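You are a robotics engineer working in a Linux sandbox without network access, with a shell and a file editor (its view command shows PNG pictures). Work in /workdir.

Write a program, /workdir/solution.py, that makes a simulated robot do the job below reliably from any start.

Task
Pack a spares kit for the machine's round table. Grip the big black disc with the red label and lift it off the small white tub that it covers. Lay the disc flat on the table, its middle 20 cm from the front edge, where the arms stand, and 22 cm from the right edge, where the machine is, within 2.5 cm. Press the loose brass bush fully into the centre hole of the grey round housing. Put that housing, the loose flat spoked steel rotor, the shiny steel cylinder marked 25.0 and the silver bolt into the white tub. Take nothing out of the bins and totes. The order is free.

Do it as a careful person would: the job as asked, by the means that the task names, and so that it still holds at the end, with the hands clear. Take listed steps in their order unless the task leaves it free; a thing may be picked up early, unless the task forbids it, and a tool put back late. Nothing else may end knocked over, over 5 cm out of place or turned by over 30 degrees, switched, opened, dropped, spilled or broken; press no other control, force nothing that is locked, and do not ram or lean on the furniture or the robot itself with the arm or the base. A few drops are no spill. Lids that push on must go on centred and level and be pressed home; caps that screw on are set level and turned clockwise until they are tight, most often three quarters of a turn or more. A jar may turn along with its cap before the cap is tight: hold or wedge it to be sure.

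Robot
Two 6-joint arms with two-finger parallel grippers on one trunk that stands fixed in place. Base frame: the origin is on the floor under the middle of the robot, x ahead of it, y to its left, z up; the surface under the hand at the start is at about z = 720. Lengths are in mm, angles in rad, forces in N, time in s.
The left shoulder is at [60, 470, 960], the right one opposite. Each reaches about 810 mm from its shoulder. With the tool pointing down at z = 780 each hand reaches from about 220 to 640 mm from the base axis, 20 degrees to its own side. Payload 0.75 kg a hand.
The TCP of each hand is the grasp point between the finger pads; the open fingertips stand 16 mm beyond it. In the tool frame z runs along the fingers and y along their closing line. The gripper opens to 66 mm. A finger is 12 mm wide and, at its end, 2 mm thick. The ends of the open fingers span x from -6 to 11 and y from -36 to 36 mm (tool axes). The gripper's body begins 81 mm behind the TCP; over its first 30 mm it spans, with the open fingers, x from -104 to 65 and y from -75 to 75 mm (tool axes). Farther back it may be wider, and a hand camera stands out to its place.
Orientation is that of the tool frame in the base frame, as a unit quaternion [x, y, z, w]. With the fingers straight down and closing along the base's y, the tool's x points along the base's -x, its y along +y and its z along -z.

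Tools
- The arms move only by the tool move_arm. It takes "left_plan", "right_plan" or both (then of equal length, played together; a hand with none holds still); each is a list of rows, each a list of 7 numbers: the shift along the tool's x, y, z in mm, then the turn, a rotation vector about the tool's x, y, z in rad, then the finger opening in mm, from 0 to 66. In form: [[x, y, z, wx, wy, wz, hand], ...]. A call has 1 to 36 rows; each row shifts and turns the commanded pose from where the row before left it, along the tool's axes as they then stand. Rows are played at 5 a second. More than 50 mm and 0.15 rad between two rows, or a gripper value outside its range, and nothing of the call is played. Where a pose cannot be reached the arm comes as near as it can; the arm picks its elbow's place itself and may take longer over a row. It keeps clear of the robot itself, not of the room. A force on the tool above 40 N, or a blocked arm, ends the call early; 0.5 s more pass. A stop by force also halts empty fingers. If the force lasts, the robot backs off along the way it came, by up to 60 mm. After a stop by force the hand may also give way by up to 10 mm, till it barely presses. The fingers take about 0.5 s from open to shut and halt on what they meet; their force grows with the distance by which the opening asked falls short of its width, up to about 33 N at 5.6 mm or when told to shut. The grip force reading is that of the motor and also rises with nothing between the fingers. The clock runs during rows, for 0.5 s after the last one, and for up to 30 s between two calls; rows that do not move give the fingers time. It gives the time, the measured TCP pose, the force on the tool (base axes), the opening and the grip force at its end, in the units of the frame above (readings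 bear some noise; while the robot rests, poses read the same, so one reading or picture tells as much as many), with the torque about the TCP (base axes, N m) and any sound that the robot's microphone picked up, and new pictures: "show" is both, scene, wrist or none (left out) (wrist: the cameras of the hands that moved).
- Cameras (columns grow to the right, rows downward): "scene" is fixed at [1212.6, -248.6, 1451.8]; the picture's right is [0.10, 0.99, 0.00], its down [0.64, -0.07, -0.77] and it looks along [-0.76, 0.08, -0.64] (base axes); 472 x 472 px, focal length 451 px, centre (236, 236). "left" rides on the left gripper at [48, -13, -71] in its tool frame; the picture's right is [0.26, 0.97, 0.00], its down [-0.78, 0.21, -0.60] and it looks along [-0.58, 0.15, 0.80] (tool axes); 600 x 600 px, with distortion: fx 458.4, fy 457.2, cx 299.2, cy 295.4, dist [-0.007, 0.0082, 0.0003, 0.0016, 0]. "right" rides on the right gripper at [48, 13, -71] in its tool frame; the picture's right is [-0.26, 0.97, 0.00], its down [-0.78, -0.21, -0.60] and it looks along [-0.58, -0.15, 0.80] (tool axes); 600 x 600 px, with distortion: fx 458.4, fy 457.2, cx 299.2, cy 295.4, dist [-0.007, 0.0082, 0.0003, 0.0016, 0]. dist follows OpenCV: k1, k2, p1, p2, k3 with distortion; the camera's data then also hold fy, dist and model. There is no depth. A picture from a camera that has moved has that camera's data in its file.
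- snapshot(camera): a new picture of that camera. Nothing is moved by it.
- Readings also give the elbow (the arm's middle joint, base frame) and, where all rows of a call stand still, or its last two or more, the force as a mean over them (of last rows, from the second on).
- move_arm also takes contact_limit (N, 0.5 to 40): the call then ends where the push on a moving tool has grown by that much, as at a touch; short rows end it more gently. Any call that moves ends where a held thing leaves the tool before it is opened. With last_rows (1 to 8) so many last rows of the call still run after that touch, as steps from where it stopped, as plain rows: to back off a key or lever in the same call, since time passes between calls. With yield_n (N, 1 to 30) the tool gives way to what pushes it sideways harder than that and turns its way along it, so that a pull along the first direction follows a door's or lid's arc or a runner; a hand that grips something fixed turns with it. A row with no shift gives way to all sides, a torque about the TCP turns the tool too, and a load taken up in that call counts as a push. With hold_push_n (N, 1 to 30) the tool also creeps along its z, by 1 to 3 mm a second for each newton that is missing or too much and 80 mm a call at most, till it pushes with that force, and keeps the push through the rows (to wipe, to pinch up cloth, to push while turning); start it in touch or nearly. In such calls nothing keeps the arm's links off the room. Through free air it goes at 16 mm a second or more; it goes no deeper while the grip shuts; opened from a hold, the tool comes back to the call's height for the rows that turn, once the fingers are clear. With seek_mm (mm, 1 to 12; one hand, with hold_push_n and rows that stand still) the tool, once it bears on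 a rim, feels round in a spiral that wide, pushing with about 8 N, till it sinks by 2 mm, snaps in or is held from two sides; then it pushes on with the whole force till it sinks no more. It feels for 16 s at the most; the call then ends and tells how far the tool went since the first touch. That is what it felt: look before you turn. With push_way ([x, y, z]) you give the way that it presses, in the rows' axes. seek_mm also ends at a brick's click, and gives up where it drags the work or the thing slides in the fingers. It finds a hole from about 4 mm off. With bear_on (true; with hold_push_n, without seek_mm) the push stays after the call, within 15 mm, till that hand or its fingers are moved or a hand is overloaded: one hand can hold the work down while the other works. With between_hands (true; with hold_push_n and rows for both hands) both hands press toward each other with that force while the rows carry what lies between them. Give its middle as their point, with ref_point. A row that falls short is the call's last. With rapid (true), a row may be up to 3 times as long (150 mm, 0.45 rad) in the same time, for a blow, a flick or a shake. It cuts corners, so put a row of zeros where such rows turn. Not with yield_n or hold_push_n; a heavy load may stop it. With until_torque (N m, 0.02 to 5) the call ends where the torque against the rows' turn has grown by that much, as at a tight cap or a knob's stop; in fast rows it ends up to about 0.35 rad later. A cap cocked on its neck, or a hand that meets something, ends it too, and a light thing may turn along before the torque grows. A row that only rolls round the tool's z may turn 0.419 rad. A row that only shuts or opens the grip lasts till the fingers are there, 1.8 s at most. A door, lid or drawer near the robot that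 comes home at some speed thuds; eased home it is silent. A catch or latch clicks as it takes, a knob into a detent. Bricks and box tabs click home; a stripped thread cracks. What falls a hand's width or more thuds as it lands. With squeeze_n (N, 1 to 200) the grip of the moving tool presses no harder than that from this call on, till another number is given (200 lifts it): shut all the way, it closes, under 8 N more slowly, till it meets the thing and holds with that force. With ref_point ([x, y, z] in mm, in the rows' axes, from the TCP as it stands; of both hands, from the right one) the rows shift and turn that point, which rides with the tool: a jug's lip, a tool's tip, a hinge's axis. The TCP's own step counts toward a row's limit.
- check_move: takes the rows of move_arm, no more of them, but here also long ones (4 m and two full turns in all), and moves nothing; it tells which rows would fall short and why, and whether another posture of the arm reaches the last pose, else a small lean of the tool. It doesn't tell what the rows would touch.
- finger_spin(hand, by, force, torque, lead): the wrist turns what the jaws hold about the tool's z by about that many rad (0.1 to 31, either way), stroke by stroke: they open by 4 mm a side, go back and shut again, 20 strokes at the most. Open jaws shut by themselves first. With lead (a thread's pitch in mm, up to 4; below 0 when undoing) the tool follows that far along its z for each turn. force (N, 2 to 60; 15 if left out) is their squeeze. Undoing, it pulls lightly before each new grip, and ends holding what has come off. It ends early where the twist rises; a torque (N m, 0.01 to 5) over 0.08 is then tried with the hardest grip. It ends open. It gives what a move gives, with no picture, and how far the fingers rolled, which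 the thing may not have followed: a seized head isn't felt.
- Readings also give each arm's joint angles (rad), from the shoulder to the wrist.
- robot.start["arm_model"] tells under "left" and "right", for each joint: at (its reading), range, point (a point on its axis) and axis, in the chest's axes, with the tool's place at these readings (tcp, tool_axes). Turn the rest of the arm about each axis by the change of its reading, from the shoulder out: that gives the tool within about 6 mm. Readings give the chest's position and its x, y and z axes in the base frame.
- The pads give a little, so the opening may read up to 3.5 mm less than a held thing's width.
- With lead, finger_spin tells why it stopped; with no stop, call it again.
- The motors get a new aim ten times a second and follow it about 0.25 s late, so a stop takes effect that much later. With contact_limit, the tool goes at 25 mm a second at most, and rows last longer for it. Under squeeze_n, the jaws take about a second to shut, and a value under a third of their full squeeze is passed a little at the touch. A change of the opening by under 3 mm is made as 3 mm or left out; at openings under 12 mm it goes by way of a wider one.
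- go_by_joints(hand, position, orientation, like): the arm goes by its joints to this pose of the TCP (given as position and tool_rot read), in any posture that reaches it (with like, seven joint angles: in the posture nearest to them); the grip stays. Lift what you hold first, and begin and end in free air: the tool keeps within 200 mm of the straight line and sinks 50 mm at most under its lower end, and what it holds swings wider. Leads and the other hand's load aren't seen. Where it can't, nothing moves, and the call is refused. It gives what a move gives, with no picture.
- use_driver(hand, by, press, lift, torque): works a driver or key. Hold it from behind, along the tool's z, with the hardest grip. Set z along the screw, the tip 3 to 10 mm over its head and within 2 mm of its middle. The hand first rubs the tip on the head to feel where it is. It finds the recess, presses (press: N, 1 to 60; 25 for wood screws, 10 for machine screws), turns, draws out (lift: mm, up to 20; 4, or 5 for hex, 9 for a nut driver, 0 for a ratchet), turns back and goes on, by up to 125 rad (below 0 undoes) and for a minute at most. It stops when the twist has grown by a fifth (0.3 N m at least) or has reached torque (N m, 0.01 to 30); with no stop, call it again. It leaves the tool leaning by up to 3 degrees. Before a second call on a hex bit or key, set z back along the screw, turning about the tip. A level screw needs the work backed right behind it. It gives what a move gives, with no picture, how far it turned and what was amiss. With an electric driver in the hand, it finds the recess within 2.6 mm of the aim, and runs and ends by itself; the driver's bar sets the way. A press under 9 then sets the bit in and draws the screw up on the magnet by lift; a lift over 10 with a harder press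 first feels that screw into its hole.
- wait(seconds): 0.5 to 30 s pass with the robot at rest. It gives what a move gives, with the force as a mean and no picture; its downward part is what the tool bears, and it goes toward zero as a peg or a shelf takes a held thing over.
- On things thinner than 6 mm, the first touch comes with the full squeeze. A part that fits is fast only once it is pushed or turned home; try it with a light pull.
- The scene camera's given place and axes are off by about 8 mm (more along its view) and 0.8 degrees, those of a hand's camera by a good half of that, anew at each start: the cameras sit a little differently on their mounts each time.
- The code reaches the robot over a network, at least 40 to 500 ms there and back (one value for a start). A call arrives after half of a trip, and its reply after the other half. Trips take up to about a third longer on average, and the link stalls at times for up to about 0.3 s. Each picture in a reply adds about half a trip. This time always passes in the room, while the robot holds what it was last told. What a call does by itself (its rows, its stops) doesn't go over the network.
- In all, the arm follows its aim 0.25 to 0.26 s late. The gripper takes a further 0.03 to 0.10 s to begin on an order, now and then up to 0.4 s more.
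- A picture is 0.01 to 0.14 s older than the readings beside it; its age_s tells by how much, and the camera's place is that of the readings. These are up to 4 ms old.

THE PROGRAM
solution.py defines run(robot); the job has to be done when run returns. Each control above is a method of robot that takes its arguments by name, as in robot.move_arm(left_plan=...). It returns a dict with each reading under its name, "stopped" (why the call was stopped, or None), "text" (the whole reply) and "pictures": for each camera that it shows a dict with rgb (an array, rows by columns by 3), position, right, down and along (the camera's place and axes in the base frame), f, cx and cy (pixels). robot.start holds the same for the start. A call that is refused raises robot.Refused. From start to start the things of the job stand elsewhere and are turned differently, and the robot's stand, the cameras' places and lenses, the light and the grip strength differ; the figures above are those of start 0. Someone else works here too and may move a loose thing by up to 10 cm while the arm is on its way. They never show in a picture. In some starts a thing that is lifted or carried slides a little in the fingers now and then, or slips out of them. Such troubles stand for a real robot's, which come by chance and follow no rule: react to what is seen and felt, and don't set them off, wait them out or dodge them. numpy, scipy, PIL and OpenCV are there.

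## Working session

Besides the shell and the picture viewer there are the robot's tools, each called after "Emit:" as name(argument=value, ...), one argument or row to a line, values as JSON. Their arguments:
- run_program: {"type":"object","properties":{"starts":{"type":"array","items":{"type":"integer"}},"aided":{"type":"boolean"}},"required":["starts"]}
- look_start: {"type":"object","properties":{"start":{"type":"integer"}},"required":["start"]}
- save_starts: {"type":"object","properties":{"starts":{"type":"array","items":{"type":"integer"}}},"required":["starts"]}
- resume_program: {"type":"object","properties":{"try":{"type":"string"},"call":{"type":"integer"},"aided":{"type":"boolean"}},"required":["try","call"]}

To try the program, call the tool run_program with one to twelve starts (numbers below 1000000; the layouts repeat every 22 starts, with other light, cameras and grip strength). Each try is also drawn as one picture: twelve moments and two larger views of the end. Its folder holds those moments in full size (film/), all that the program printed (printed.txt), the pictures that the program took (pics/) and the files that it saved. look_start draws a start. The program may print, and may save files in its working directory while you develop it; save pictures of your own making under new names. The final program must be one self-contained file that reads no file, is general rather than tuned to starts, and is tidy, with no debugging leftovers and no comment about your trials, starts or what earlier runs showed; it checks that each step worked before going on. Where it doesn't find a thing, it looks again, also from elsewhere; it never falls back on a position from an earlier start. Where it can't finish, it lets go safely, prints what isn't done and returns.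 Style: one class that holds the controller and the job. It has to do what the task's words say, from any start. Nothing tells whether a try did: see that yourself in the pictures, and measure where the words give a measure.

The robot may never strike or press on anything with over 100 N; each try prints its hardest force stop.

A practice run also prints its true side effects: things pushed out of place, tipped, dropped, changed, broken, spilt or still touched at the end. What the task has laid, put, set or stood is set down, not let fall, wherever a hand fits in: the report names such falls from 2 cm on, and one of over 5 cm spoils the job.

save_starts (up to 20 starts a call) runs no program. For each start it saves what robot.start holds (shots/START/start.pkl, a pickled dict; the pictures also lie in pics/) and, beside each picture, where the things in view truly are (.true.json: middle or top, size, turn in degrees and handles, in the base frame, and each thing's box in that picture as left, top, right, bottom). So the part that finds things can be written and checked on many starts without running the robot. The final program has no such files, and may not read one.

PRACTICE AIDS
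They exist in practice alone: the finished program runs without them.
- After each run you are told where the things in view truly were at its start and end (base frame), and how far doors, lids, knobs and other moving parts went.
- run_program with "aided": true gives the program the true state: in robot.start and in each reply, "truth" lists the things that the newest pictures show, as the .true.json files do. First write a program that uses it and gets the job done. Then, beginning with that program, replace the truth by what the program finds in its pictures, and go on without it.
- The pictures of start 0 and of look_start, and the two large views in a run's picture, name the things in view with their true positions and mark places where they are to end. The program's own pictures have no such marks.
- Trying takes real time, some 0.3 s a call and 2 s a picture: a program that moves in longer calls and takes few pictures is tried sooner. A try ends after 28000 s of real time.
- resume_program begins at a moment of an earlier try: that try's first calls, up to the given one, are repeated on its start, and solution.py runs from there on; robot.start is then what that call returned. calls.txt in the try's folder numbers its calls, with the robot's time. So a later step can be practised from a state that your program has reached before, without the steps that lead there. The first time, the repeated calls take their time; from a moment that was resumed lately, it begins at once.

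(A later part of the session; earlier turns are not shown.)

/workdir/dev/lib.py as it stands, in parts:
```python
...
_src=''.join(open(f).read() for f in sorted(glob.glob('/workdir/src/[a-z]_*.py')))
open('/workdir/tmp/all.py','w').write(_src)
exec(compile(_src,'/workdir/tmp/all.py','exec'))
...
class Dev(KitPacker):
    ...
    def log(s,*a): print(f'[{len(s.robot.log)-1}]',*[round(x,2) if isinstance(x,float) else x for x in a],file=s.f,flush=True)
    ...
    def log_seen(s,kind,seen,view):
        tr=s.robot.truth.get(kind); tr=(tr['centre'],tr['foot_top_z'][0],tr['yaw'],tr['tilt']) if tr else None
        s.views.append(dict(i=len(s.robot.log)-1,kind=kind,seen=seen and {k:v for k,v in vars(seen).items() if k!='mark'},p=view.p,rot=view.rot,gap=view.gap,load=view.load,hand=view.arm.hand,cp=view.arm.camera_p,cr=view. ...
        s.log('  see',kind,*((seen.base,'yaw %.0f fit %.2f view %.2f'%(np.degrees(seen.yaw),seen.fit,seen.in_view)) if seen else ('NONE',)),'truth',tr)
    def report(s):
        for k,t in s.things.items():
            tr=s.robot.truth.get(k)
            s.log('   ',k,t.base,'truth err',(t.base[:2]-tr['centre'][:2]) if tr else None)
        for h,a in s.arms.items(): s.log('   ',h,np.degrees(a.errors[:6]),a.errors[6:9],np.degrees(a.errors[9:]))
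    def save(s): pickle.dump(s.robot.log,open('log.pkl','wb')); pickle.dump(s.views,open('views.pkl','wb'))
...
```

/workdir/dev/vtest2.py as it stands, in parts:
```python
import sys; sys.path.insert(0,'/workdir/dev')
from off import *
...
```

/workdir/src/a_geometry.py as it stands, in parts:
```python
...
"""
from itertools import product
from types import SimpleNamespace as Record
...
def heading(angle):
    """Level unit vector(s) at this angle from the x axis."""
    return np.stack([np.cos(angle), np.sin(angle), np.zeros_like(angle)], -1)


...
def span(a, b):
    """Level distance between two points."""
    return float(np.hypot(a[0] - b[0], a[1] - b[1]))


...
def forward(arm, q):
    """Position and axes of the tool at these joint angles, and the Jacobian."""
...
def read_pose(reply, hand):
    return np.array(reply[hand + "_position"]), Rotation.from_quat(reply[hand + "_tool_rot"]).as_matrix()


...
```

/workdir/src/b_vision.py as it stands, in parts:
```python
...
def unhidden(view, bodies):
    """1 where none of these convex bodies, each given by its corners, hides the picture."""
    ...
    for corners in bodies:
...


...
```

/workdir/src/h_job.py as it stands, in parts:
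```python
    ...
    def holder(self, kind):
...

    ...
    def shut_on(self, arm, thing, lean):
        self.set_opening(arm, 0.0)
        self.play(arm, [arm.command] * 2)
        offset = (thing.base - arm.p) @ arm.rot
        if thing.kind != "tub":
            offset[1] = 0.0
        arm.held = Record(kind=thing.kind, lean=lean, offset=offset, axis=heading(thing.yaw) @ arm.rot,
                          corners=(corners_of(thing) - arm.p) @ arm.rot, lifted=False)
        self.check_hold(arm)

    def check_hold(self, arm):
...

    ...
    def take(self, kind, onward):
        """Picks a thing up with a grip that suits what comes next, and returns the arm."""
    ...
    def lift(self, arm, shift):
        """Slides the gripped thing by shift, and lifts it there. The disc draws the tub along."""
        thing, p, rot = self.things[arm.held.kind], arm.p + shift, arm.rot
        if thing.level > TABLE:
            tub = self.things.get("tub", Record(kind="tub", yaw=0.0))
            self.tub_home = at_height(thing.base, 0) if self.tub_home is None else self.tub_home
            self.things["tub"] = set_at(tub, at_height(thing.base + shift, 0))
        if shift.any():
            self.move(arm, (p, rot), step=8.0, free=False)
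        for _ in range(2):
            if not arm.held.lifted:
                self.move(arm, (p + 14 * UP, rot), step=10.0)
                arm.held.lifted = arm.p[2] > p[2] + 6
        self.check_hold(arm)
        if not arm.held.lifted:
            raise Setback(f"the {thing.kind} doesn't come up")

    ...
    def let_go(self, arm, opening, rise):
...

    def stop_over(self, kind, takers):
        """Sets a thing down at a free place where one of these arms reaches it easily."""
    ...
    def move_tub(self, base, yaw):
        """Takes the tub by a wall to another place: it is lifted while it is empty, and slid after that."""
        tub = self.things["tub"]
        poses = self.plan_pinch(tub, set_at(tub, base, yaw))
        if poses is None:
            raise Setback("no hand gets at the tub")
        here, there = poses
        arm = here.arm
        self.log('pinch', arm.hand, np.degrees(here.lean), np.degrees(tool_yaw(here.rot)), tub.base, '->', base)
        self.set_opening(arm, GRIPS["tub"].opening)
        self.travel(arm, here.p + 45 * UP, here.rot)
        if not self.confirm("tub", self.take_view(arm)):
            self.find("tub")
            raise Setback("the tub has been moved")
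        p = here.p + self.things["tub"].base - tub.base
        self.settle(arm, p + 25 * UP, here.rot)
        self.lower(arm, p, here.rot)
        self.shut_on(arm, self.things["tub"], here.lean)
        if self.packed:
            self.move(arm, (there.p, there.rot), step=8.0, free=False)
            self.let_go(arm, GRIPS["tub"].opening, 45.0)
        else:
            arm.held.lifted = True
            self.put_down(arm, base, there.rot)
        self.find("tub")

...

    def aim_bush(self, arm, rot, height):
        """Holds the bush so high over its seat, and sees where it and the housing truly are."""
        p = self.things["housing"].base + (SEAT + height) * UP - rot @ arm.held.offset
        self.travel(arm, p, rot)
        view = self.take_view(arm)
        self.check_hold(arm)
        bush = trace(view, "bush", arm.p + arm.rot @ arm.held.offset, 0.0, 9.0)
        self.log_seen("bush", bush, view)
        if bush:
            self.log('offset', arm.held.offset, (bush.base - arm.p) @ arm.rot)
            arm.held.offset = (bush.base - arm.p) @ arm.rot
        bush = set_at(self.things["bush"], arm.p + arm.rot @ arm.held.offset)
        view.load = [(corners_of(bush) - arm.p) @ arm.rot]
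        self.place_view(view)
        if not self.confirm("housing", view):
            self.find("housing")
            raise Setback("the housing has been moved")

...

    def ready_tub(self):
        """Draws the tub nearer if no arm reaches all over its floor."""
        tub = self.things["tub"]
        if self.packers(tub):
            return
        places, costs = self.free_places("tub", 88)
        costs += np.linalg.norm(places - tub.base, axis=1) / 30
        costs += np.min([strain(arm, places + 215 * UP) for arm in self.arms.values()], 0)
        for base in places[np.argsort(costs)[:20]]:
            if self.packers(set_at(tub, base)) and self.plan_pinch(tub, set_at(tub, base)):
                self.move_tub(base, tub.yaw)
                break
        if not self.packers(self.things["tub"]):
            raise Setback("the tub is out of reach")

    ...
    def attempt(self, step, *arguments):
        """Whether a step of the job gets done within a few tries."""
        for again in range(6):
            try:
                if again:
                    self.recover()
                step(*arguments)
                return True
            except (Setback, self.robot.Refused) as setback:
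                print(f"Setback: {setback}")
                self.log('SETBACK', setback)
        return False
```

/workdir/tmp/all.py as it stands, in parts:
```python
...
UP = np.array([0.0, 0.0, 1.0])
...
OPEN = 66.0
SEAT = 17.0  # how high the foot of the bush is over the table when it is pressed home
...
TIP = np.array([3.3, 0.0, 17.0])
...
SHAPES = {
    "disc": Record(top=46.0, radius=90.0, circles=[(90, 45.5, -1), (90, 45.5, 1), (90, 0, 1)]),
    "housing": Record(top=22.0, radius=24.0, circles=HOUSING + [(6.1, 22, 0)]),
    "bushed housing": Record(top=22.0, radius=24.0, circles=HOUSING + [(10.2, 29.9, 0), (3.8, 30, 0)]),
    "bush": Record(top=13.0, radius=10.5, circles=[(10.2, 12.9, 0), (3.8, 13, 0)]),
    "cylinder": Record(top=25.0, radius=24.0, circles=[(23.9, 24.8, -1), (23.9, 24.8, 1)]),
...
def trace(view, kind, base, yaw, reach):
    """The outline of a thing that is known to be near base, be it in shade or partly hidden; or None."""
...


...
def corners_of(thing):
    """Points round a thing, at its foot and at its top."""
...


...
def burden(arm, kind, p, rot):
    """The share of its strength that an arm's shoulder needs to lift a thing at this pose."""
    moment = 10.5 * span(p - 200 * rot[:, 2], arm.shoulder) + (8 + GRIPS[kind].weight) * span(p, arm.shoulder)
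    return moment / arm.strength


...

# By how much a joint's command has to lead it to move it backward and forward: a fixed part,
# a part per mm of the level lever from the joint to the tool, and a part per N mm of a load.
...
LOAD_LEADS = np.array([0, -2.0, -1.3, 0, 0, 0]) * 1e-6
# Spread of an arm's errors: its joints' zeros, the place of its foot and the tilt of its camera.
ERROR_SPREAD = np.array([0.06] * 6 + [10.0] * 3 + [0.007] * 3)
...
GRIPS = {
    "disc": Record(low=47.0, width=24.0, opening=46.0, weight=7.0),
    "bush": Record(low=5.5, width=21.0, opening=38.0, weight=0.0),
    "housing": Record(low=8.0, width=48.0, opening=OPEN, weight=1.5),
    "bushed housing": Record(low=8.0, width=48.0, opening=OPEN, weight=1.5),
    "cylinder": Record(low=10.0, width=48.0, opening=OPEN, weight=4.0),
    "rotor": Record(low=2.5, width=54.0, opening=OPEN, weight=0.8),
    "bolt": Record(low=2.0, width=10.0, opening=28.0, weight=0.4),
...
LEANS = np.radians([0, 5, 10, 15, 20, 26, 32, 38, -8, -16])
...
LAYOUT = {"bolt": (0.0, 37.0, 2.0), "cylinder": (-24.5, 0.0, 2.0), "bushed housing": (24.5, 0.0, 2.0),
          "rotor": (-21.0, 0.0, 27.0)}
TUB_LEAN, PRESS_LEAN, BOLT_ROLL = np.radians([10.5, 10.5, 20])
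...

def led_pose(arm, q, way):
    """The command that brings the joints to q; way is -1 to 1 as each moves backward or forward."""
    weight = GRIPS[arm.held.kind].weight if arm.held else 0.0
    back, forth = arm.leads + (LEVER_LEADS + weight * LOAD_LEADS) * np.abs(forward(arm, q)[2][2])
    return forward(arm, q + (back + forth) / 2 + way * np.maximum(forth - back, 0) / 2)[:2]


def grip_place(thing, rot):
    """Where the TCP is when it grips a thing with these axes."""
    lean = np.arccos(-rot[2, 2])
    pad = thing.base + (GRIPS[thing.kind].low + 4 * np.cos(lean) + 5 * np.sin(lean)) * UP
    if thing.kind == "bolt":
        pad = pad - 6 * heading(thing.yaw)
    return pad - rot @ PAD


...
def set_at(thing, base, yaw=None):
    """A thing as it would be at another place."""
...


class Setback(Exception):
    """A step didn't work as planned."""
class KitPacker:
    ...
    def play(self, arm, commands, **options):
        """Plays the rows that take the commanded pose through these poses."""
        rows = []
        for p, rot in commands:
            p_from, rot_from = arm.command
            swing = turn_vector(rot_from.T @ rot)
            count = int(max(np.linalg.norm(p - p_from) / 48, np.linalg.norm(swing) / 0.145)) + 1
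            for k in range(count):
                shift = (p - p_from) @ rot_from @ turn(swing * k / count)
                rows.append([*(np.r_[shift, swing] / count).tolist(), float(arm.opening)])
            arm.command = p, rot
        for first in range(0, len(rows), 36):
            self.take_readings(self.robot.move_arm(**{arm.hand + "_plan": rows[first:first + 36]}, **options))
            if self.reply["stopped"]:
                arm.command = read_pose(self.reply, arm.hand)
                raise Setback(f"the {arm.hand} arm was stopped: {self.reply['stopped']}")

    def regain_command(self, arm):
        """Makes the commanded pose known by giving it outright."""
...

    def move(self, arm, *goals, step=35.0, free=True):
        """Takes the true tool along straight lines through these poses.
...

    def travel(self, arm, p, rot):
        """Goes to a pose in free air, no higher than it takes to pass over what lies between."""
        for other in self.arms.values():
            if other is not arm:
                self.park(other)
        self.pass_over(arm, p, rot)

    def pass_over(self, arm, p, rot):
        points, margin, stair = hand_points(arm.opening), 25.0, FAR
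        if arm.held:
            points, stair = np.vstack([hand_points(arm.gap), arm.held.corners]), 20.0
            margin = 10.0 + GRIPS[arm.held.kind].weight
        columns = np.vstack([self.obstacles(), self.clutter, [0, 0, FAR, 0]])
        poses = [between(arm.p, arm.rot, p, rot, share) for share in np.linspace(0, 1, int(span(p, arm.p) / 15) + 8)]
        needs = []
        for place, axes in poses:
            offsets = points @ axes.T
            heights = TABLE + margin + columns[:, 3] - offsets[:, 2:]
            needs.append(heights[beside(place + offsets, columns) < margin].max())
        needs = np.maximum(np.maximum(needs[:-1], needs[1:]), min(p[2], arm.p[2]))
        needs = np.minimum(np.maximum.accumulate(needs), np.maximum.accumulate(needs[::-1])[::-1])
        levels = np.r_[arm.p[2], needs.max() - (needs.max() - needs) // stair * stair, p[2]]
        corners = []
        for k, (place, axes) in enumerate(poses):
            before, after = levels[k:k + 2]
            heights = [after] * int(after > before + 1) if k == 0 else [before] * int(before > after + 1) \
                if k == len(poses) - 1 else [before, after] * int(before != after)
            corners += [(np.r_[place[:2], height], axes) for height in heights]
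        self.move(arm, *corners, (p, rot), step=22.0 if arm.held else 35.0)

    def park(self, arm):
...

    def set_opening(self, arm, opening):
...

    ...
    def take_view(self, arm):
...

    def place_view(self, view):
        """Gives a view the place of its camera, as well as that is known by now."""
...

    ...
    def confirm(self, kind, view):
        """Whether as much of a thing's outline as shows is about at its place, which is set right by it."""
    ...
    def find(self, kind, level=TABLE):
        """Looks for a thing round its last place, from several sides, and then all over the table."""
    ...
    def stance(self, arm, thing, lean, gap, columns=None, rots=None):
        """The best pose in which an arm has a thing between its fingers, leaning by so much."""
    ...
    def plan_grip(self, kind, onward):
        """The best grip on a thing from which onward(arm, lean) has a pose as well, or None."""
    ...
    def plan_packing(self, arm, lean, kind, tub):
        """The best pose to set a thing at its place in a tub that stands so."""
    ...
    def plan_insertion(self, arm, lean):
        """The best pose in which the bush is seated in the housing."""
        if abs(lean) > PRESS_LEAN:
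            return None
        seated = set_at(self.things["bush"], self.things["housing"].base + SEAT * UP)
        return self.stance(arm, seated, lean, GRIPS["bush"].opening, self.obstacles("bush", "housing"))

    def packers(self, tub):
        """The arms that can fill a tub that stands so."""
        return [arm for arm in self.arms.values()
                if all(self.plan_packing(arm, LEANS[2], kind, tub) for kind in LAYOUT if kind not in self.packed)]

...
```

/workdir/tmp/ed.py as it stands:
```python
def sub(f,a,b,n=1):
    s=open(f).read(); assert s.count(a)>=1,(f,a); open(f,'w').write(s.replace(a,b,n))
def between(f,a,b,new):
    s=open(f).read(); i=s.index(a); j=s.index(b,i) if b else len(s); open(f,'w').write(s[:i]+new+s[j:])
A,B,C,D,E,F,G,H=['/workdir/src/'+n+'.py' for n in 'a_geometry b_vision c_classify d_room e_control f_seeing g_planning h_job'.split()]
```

```bash
cd /workdir; python - <<'E'
import sys; sys.path.insert(0,'/workdir/tmp')
from ed import *
between(E,"# By how much a joint's command","# Spread of an arm's errors",'''# By how much a joint's command has to lead it to move it backward and forward: a fixed part and
# a part per mm of the level lever from the joint to the tool. It also gives way per N mm of load.
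LEADS = np.outer([-1, 1], [2.3, 0, 0, 2.7, 3.8, 2.5]) * 1e-3
LEVER_LEADS = np.array([[0, -85, -45, 0, 0, 0], [0, -8, 0, 0, 0, 0]]) * 1e-6
GIVE = np.array([0, 3.8, 3.0, 35.0, 35.0, 0]) * 1e-6
''')
between(E,'def led_pose','def grip_place','''def led_pose(arm, q, way, push=0.0):
    """The command that brings the joints to q; way is -1 to 1 as each moves backward or forward.

    It bears what the hand holds, and pushes down with so many N more.
    """
    levers = forward(arm, q)[2][2]
    load = GRIPS[arm.held.kind].weight if arm.held and arm.held.borne else 0.0
    back, forth = arm.leads + LEVER_LEADS * np.abs(levers) + (load - push) * GIVE * levers
    return forward(arm, q + (back + forth) / 2 + way * np.maximum(forth - back, 0) / 2)[:2]


''')
sub(E,'opening=46.0, weight=7.0','opening=46.0, weight=4.5')
sub(E,'Record(low=5.5, width=21.0','Record(low=7.5, width=21.0')
sub(E,'opening=OPEN, weight=1.5','opening=OPEN, weight=0.8',2)
sub(E,'opening=OPEN, weight=4.0','opening=OPEN, weight=3.0')
sub(E,'width=54.0, opening=OPEN, weight=0.8','width=54.0, opening=OPEN, weight=0.6')
sub(D,'''    moment = 10.5 * span(p - 200 * rot[:, 2], arm.shoulder) + (8 + GRIPS[kind].weight) * span(p, arm.shoulder)
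    return moment / arm.strength''','''    own = 10.5 * span(p - 200 * rot[:, 2], arm.shoulder) + 8 * span(p, arm.shoulder)
    return (own + 1.55 * GRIPS[kind].weight * span(p, arm.shoulder)) / arm.strength''')
sub(E,'margin = 10.0 + GRIPS[arm.held.kind].weight','margin = 10.0 + 1.5 * GRIPS[arm.held.kind].weight')
sub(E,'''                arm.command = read_pose(self.reply, arm.hand)
                raise Setback(f"the {arm.hand} arm was stopped: {self.reply['stopped']}")''','''                reason = self.reply["stopped"]
                self.regain_command(arm)
                raise Setback(f"the {arm.hand} arm was {reason}")''')
sub(E,'''    def travel(self''','''    def press(self, arm, force):
        """Pushes straight down by loading just the joints that bear the push, and slackens again."""
        way = -np.sign(forward(arm, arm.q)[2][2]) * [0, 1, 1, 0, 0, 0]
        with suppress(Setback):
            self.play(arm, [led_pose(arm, arm.q, way, force * min(k / 6, 1)) for k in range(12)])
        self.log('  press', force, arm.p, self.reply[arm.hand + '_contact_force'])
        self.play(arm, [led_pose(arm, arm.q, 0)] * 2)

    def travel(self''')
sub(A,'from itertools','from contextlib import suppress\nfrom itertools')
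sub(G,'if abs(lean) > PRESS_LEAN:','if not 0 <= lean <= PRESS_LEAN:')
sub(H,'lifted=False)','borne=False, lifted=False)')
sub(H,'''        for _ in range(2):
            if not arm.held.lifted:''','''        arm.held.borne = True
        for _ in range(2):
            if not arm.held.lifted:''')
sub(H,'arm.held.lifted = True\n','arm.held.borne = arm.held.lifted = True\n')
between(H,'    def aim_bush','    def ready_tub','''    def see_bush(self, arm):
        """Sees where the held bush and the housing truly are: the bush's foot from the housing's."""
        view = self.take_view(arm)
        self.check_hold(arm)
        bush = trace(view, "bush", arm.p + arm.rot @ arm.held.offset, 0.0, 9.0)
        self.log_seen("bush", bush, view)
        if bush:
            self.log('offset', arm.held.offset, (bush.base - arm.p) @ arm.rot)
            arm.held.offset = (bush.base - arm.p) @ arm.rot
        bush = set_at(self.things["bush"], arm.p + arm.rot @ arm.held.offset)
        view.load = [(corners_of(bush) - arm.p) @ arm.rot]
        self.place_view(view)
        if not self.confirm("housing", view):
            self.move(arm, (arm.p + 25 * UP, arm.rot), step=15.0, free=False)
            self.find("housing")
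            raise Setback("the housing has been moved")
        return arm.p + arm.rot @ arm.held.offset - self.things["housing"].base

    def enter_bush(self):
        """Takes the bush and pushes it into the hole as far as the fingers let it."""
        for kind in ("bush", "housing"):
            if kind not in self.things:
                self.find(kind)
        for _ in range(2):
            if not self.holder("bush") and not self.plan_grip("bush", self.plan_insertion):
                takers = [arm for arm in self.arms.values()
                          if self.stance(arm, self.things["bush"], LEANS[2], GRIPS["bush"].opening)]
                self.stop_over("housing" if takers else "bush", takers or self.arms.values())
        arm = self.take("bush", self.plan_insertion)
        pose = self.plan_insertion(arm, arm.held.lean)

        def over_seat(height):
            return self.things["housing"].base + (SEAT + height) * UP - pose.rot @ arm.held.offset, pose.rot

        if pose:
            self.travel(arm, *over_seat(45))
            self.see_bush(arm)
        for _ in range(4 if pose else 0):
            self.move(arm, over_seat(16), step=12.0)
            self.see_bush(arm)
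            self.move(arm, over_seat(5), step=3.0, free=False)
            self.press(arm, 16.0)
            rel = self.see_bush(arm); self.log('rel', rel)
            if rel[2] < SEAT + 2.8 and np.hypot(*rel[:2]) < 2.5:
                self.let_go(arm, GRIPS["bush"].width + 5, 14.0)
                del self.things["bush"]
                self.things["bushed housing"] = Record(**{**vars(self.things.pop("housing")), "kind": "bushed housing"})
                return
        self.stop_over("bush", self.arms.values())
        raise Setback("the bush doesn't enter the hole")

    def press_bush(self):
        """Presses the bush home with the fingertips, and sees whether its flange lies on the housing."""
        kind = "bushed housing"
        if kind not in self.things:
            self.enter_bush()
        thing = self.things[kind]
        arm = min(self.arms.values(), key=lambda arm: span(arm.p, thing.base))
        rot = arm.rot
        self.set_opening(arm, 12.0)
        for force in (25.0, 31.0):
            p = self.things[kind].base + (SEAT + SHAPES["bush"].top) * UP - rot @ (TIP + [3, 0, 0])
            self.move(arm, (p + 10 * UP, rot), (p, rot), step=5.0, free=False)
            self.press(arm, force)
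            self.log('top press', arm.p - p)
            self.move(arm, (p + 25 * UP, rot), step=15.0, free=False)
            self.set_opening(arm, OPEN)
            view = self.take_view(arm)
            proud = flange_gap(view, self.things[kind].base)
            self.log('proud', proud, self.robot.truth.get('bush'))
            if proud is not None and proud < 1.2:
                return
            self.set_opening(arm, 12.0)
        raise Setback("the bush is not home")

''')
s=open(C).read()+'''

def flange_gap(view, base):
    """By how much the bush stands proud of its seat in a housing near base, or None if it isn't in it."""
    bush = trace(view, "bush", base + SEAT * UP, 0.0, 12.0)
    if bush is None:
        return None
    top = bush.base + SHAPES["bush"].top * UP
    hidden = unhidden(view, [top + 10.5 * heading(np.arange(16) * np.pi / 8) - [[0, 0, 8], [0, 0, 0]] * 8])
    housing = trace(Record(**{**vars(view), "free": view.free * hidden}), "housing", base, 0.0, 12.0)
    if housing is None:
        return None
    sight = top - view.p
    on_axis = bush.base + sight * ((housing.base - top)[:2] @ sight[:2]) / (sight[:2] @ sight[:2])
    return on_axis[2] - housing.base[2] - SEAT if span(on_axis, housing.base) < 2 else None
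'''
s=s.replace("- [[0, 0, 8], [0, 0, 0]] * 8])","- np.array([8 * UP, 0 * UP] * 8)])")
open(C,'w').write(s)
sub(G,'''if all(self.plan_packing(arm, LEANS[2], kind, tub)''','''if all(self.plan_packing(arm, LEANS[2], kind, tub)''')
E
cat > solution.py <<'E'
import sys; sys.path.insert(0,'/workdir/dev')
from lib import *
def run(robot):
    J=Dev(robot)
    try: go(J)
    finally: J.save()
def go(J):
    if not J.attempt(J.survey): return
    J.report()
    if not J.attempt(J.lay_disc): return
    if not J.attempt(J.press_bush): return
    for k in LAYOUT:
        if not J.attempt(J.pack,k): return
    J.attempt(J.return_tub)
    for a in J.arms.values(): J.park(a)
E
sed -i 's/for again in range(6):/for again in range(3):/' src/h_job.py; python -c "
import sys; sys.path.insert(0,'/workdir/dev')
from lib import *"
```

```text
(no output)
```

Emit:
run_program(
  starts=[8,3],
  aided=true,
)

```text
start 8: the program ran to its end; ended at 310 s after 128 calls; force stops 0; side effects: none; picture: runs/024_start8/film.png
truly, at the start (base frame, mm): disc middle [440.0, -90.0, 773.0], turned -90.0 degrees; tall housing middle [289.0, -19.0, 735.0], turned 138.0 degrees; rotor middle [348.0, 164.0, 726.0], turned 98.0 degrees; weighing tub middle [440.0, -90.0, 750.0], turned -90.0 degrees; setting master middle [469.0, 108.0, 732.0], turned 115.0 degrees; bolt middle [244.0, -104.0, 729.0], turned 123.0 degrees; brass bush middle [330.0, 70.0, 726.0], turned -90.0 degrees; parts scale tare button middle [294.0, 335.0, 739.0], slid to -0.0 (shut 0.0, open 2.0)
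truly, at the end (base frame, mm): disc middle [417.0, -283.0, 748.0], turned -108.0 degrees; stores table top [420.0, -50.0, 720.0], turned -90.0 degrees; tall housing middle [288.0, -17.0, 735.0], turned 139.0 degrees; rotor middle [348.0, 164.0, 726.0], turned 98.0 degrees; weighing tub middle [425.0, -105.0, 750.0], turned -90.0 degrees; setting master middle [469.0, 108.0, 732.0], turned 115.0 degrees; bolt middle [244.0, -104.0, 729.0], turned 123.0 degrees; parts scale tare button middle [294.0, 335.0, 739.0], slid to -0.0 (shut 0.0, open 2.0); parts scale middle [380.0, 390.0, 729.0], turned -90.0 degrees; brass bush middle [288.0, -17.0, 743.0], turned -99.0 degrees
truly, parts that move: parts scale tare button slides from 0 (shut) to 2 (open) mm: -0 at the start, -0 to -0 on the way, -0 at the end
Setback: the bolt is nowhere to be seen
Setback: the bolt is nowhere to be seen
Setback: the bolt is nowhere to be seen

start 3: the program ran to its end; ended at 439 s after 189 calls; force stops 0; side effects: none; picture: runs/024_start3/film.png
truly, at the start (base frame, mm): disc middle [490.0, -139.0, 773.0], turned -90.0 degrees; tall housing middle [308.0, -26.0, 735.0], turned 72.0 degrees; rotor middle [468.0, 184.0, 726.0], turned 73.0 degrees; weighing tub middle [490.0, -139.0, 750.0], turned -90.0 degrees; setting master middle [473.0, 81.0, 732.0], turned -142.0 degrees; bolt middle [339.0, -165.0, 729.0], turned 160.0 degrees; brass bush middle [380.0, 21.0, 726.0], turned -90.0 degrees; parts scale tare button middle [344.0, 286.0, 739.0], slid to -0.0 (shut 0.0, open 2.0); parts scale middle [430.0, 341.0, 729.0], turned -90.0 degrees
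truly, at the end (base frame, mm): disc middle [468.0, -330.0, 748.0], turned -109.0 degrees; stores table top [470.0, -100.0, 720.0], turned -90.0 degrees; tall housing middle [504.0, -148.0, 739.0], turned 10.0 degrees; rotor middle [464.0, -143.0, 758.0], turned -12.0 degrees; weighing tub middle [481.0, -147.0, 750.0], turned -90.0 degrees; setting master middle [457.0, -147.0, 736.0], turned 180.0 degrees; bolt middle [464.0, -110.0, 733.0], turned 177.0 degrees; parts scale tare button middle [344.0, 286.0, 739.0], slid to -0.0 (shut 0.0, open 2.0); parts scale middle [430.0, 341.0, 729.0], turned -90.0 degrees; brass bush middle [504.0, -148.0, 747.0], turned -166.0 degrees
truly, parts that move: parts scale tare button slides from 0 (shut) to 2 (open) mm: -0 at the start, -0 to -0 on the way, -0 at the end
```

```bash
cd /workdir; ls; wc -l src/*.py dev/*.py; cat solution.py; cat runs/024_start8/out.txt | tail -80
```

```text
dev
pics
runs
shots
solution.py
src
start0
tmp
   159 src/a_geometry.py
   269 src/b_vision.py
   110 src/c_classify.py
   119 src/d_room.py
   228 src/e_control.py
   240 src/f_seeing.py
   148 src/g_planning.py
   337 src/h_job.py
    36 dev/ba.py
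    79 dev/ex.py
    56 dev/fing.py
    32 dev/kin.py
    63 dev/lib.py
    25 dev/off.py
    15 dev/plot.py
    43 dev/replay.py
    44 dev/truecam.py
    46 dev/vis.py
    38 dev/vtest.py
    35 dev/vtest2.py
  2122 total
import sys; sys.path.insert(0,'/workdir/dev')
from lib import *
def run(robot):
    J=Dev(robot)
    try: go(J)
    finally: J.save()
def go(J):
    if not J.attempt(J.survey): return
    J.report()
    if not J.attempt(J.lay_disc): return
    if not J.attempt(J.press_bush): return
    for k in LAYOUT:
        if not J.attempt(J.pack,k): return
    J.attempt(J.return_tub)
    for a in J.arms.values(): J.park(a)
[57]   see bush [301.  -17.7 781.9] yaw -0 fit 0.87 view 0.78 truth ([289.0, -19.0, 787.0], 780.0, -99.0, 1)
[57] offset [ 3.9  0.  24.1] [ 4.4 -0.1 22.7]
[57]   see housing [301.5 -19.1 720.5] yaw -0 fit 0.97 view 0.80 truth ([289.0, -19.0, 735.0], 720.0, 138.0, 0)
[57]       -> [301.4 -19.1 720.1]
[58]   mv l t 152.1 to [303. -21. 776.] err [-0.  -0.2 -1.3] D 531 F [5.9, -14.4, -1.0] gap 19.4 bush 
[59]   see bush [301.6 -19.5 751.5] yaw 0 fit 0.94 view 0.78 truth ([290.0, -20.0, 757.0], 750.0, -99.0, 1)
[59] offset [ 4.4 -0.1 22.7] [ 4.1 -0.  23. ]
[59]   see housing [301.1 -18.5 720.5] yaw -0 fit 0.92 view 0.56 truth ([289.0, -19.0, 735.0], 720.0, 138.0, 0)
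[59]       -> [301.3 -18.7 720.1]
[60]   mv l t 155.0 to [302. -21. 765.] err [ 0.8 -0.6  2.4] D 530 F [2.5, -3.0, -0.8] gap 19.4 bush 
[61]   press 16.0 [301.7 -18.3 762.7] [1.0, -3.9, 14.6]
[63]   see bush [301.  -17.4 740.3] yaw 0 fit 0.92 view 0.78 truth ([289.0, -18.0, 746.0], 739.0, -99.0, 1)
[63] offset [ 4.1 -0.  23. ] [ 3.7  0.1 23.5]
[63]   see housing [301.1 -17.4 722. ] yaw -0 fit 0.79 view 0.54 truth ([289.0, -18.0, 736.0], 721.0, 138.0, 0)
[63]       -> [301.6 -18.1 720.6]
[63] rel [-0.6  0.5 19.2]
[66]   mv l t 163.3 to [301. -19. 778.] err [ 0.3 -0.4 -0.2] D 531 F [3.9, -6.6, -2.4] gap 26.3  
[68]   mv l t 167.7 to [304. -23. 768.] err [ 1.5 -0.5  1.5] D 535 F [2.2, -4.8, 0.1] gap 12.2  
[69]   press 25.0 [304.4 -21.  767.3] [6.6, -13.1, 25.5]
[70] top press [ 0.2  1.7 -0.6]
[71]   mv l t 174.1 to [304. -23. 793.] err [-0.  -0.3 -0.4] D 536 F [3.6, -7.9, -0.8] gap 12.2  
[73] proud -1.05 {'name': 'brass bush', 'centre': [288.0, -17.0, 743.0], 'size': [21.0, 21.0, 13.0], 'yaw': -99.0, 'tilt': 0, 'foot_top_z': [736.0, 749.0]}
[74]   mv l t 179.6 to [ 312.   79. 1017.] err [ 0.7  0.3 -3.7] D 569 F [-0.9, 0.9, -3.7] gap 65.9  
[75]   see bolt NONE truth ([244.0, -104.0, 729.0], 720.0, 123.0, 0)
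[76]   mv l t 183.7 to [345. 143. 947.] err [0.8 1.2 0.3] D 472 F [-0.9, 2.1, -3.2] gap 65.9  
[77]   see bolt NONE truth ([244.0, -104.0, 729.0], 720.0, 123.0, 0)
[78]   mv l t 190.1 to [435. 265. 980.] err [-0.4  0.1 -0.1] D 494 F [4.1, -2.0, -0.3] gap 65.9  
[79]   see bolt NONE truth ([244.0, -104.0, 729.0], 720.0, 123.0, 0)
[80]   mv l t 195.7 to [ 313.  311. 1035.] err [ 0.7  0.3 -0.3] D 449 F [6.8, -4.1, 1.3] gap 65.9  
[81]   see bolt NONE truth ([244.0, -104.0, 729.0], 720.0, 123.0, 0)
[82]   mv l t 198.9 to [ 300.  420. 1000.] err [-0.2  0.2 -0.3] D 342 F [2.7, 0.1, -2.1] gap 65.9  
[83]   mv r t 201.7 to [ 336. -446. 1035.] err [-0.7 -0.   0.3] D 442 F [-6.0, 1.3, -3.8] gap 65.9  
[84]   see bolt NONE truth ([244.0, -104.0, 729.0], 720.0, 123.0, 0)
[85]   mv r t 206.0 to [ 306. -232. 1036.] err [ 1.1  0.8 -0.2] D 481 F [1.4, 0.7, -1.0] gap 65.9  
[86]   see bolt NONE truth ([244.0, -104.0, 729.0], 720.0, 123.0, 0)
[87]   mv r t 210.0 to [ 336. -101.  982.] err [ 0.7  0.7 -1.8] D 542 F [0.4, 0.5, -1.4] gap 65.9  
[88]   see bolt NONE truth ([244.0, -104.0, 729.0], 720.0, 123.0, 0)
[89]   mv r t 214.8 to [ 482. -259.  962.] err [-0.2 -0.4 -1.3] D 516 F [-2.4, -1.9, -3.7] gap 65.9  
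[90]   see bolt NONE truth ([244.0, -104.0, 729.0], 720.0, 123.0, 0)
[90] SETBACK the bolt is nowhere to be seen
[91]   mv r t 217.2 to [ 482. -260.  960.] err [0.1 0.1 0.4] D 516 F [-0.3, 0.2, -2.2] gap 65.9  
[92]   mv r t 222.8 to [ 300. -420. 1000.] err [0.4 1.1 2.1] D 345 F [1.1, 0.1, 2.4] gap 65.9  
[93]   mv l t 227.4 to [ 312.   79. 1017.] err [-0.1 -0.2  0.7] D 570 F [9.2, -12.5, 6.5] gap 65.9  
[94]   see bolt NONE truth ([244.0, -104.0, 729.0], 720.0, 123.0, 0)
[95]   mv l t 231.4 to [345. 143. 947.] err [-0.7 -0.2  0.5] D 472 F [1.1, -2.0, -1.2] gap 65.9  
[96]   see bolt NONE truth ([244.0, -104.0, 729.0], 720.0, 123.0, 0)
[97]   mv l t 237.8 to [435. 265. 980.] err [-0.3  0.5 -0.1] D 494 F [7.6, -6.2, 3.0] gap 65.9  
[98]   see bolt NONE truth ([244.0, -104.0, 729.0], 720.0, 123.0, 0)
[99]   mv l t 243.4 to [ 313.  311. 1035.] err [ 1.2 -0.7 -0.2] D 449 F [3.2, -1.8, -1.8] gap 65.9  
[100]   see bolt NONE truth ([244.0, -104.0, 729.0], 720.0, 123.0, 0)
[101]   mv l t 246.6 to [ 300.  420. 1000.] err [-0.9 -0.5  1.7] D 343 F [6.9, -2.3, 4.2] gap 65.9  
[102]   mv r t 249.4 to [ 336. -446. 1035.] err [-0.6  0.1  0.9] D 443 F [4.3, 1.0, 1.6] gap 65.9  
[103]   see bolt NONE truth ([244.0, -104.0, 729.0], 720.0, 123.0, 0)
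[104]   mv r t 253.6 to [ 306. -232. 1036.] err [ 0.6 -0.6 -0.7] D 480 F [-4.8, -4.0, -5.7] gap 65.9  
[105]   see bolt NONE truth ([244.0, -104.0, 729.0], 720.0, 123.0, 0)
[106]   mv r t 257.6 to [ 336. -101.  982.] err [ 1.   1.1 -2.1] D 542 F [9.2, 14.0, 3.9] gap 65.9  
[107]   see bolt NONE truth ([244.0, -104.0, 729.0], 720.0, 123.0, 0)
[108]   mv r t 262.4 to [ 482. -259.  962.] err [ 0.  -0.7 -1.7] D 516 F [2.0, 1.5, -3.2] gap 65.9  
[109]   see bolt NONE truth ([244.0, -104.0, 729.0], 720.0, 123.0, 0)
[109] SETBACK the bolt is nowhere to be seen
[110]   mv r t 264.8 to [ 482. -260.  960.] err [ 0.1 -0.1  0.3] D 517 F [2.6, 1.9, -1.9] gap 65.9  
[111]   mv r t 270.4 to [ 300. -420. 1000.] err [-1.2 -0.4  1.8] D 343 F [-0.7, -1.6, -0.8] gap 65.9  
[112]   mv l t 275.0 to [ 312.   79. 1017.] err [-0.4  1.7  0.8] D 569 F [-0.9, 0.3, -0.5] gap 65.9  
[113]   see bolt NONE truth ([244.0, -104.0, 729.0], 720.0, 123.0, 0)
[114]   mv l t 279.1 to [345. 143. 947.] err [ 0.4 -0.5 -1.7] D 473 F [4.0, -3.9, 0.7] gap 65.9  
[115]   see bolt NONE truth ([244.0, -104.0, 729.0], 720.0, 123.0, 0)
[116]   mv l t 285.4 to [435. 265. 980.] err [-0.2 -0.4 -0.8] D 494 F [2.6, -1.7, -1.0] gap 65.9  
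[117]   see bolt NONE truth ([244.0, -104.0, 729.0], 720.0, 123.0, 0)
[118]   mv l t 291.0 to [ 313.  311. 1035.] err [0.5 0.  0.1] D 449 F [-0.7, -0.2, -3.5] gap 65.9  
[119]   see bolt NONE truth ([244.0, -104.0, 729.0], 720.0, 123.0, 0)
[120]   mv l t 294.2 to [ 300.  420. 1000.] err [-0.5  0.8 -0. ] D 343 F [2.6, -0.6, 0.4] gap 65.9  
[121]   mv r t 297.0 to [ 336. -446. 1035.] err [-1.  -0.5  1. ] D 442 F [-8.5, -0.6, -5.1] gap 65.9  
[122]   see bolt NONE truth ([244.0, -104.0, 729.0], 720.0, 123.0, 0)
[123]   mv r t 301.1 to [ 306. -232. 1036.] err [-0.7  0.6 -1.2] D 479 F [2.0, 2.5, 0.2] gap 65.9  
[124]   see bolt NONE truth ([244.0, -104.0, 729.0], 720.0, 123.0, 0)
[125]   mv r t 305.1 to [ 336. -101.  982.] err [ 0.9  0.1 -0.4] D 543 F [2.2, 2.9, 1.7] gap 65.9  
[126]   see bolt NONE truth ([244.0, -104.0, 729.0], 720.0, 123.0, 0)
[127]   mv r t 309.9 to [ 482. -259.  962.] err [ 0.1  0.1 -1.3] D 517 F [4.0, 2.9, -0.5] gap 65.9  
[128]   see bolt NONE truth ([244.0, -104.0, 729.0], 720.0, 123.0, 0)
[128] SETBACK the bolt is nowhere to be seen
```

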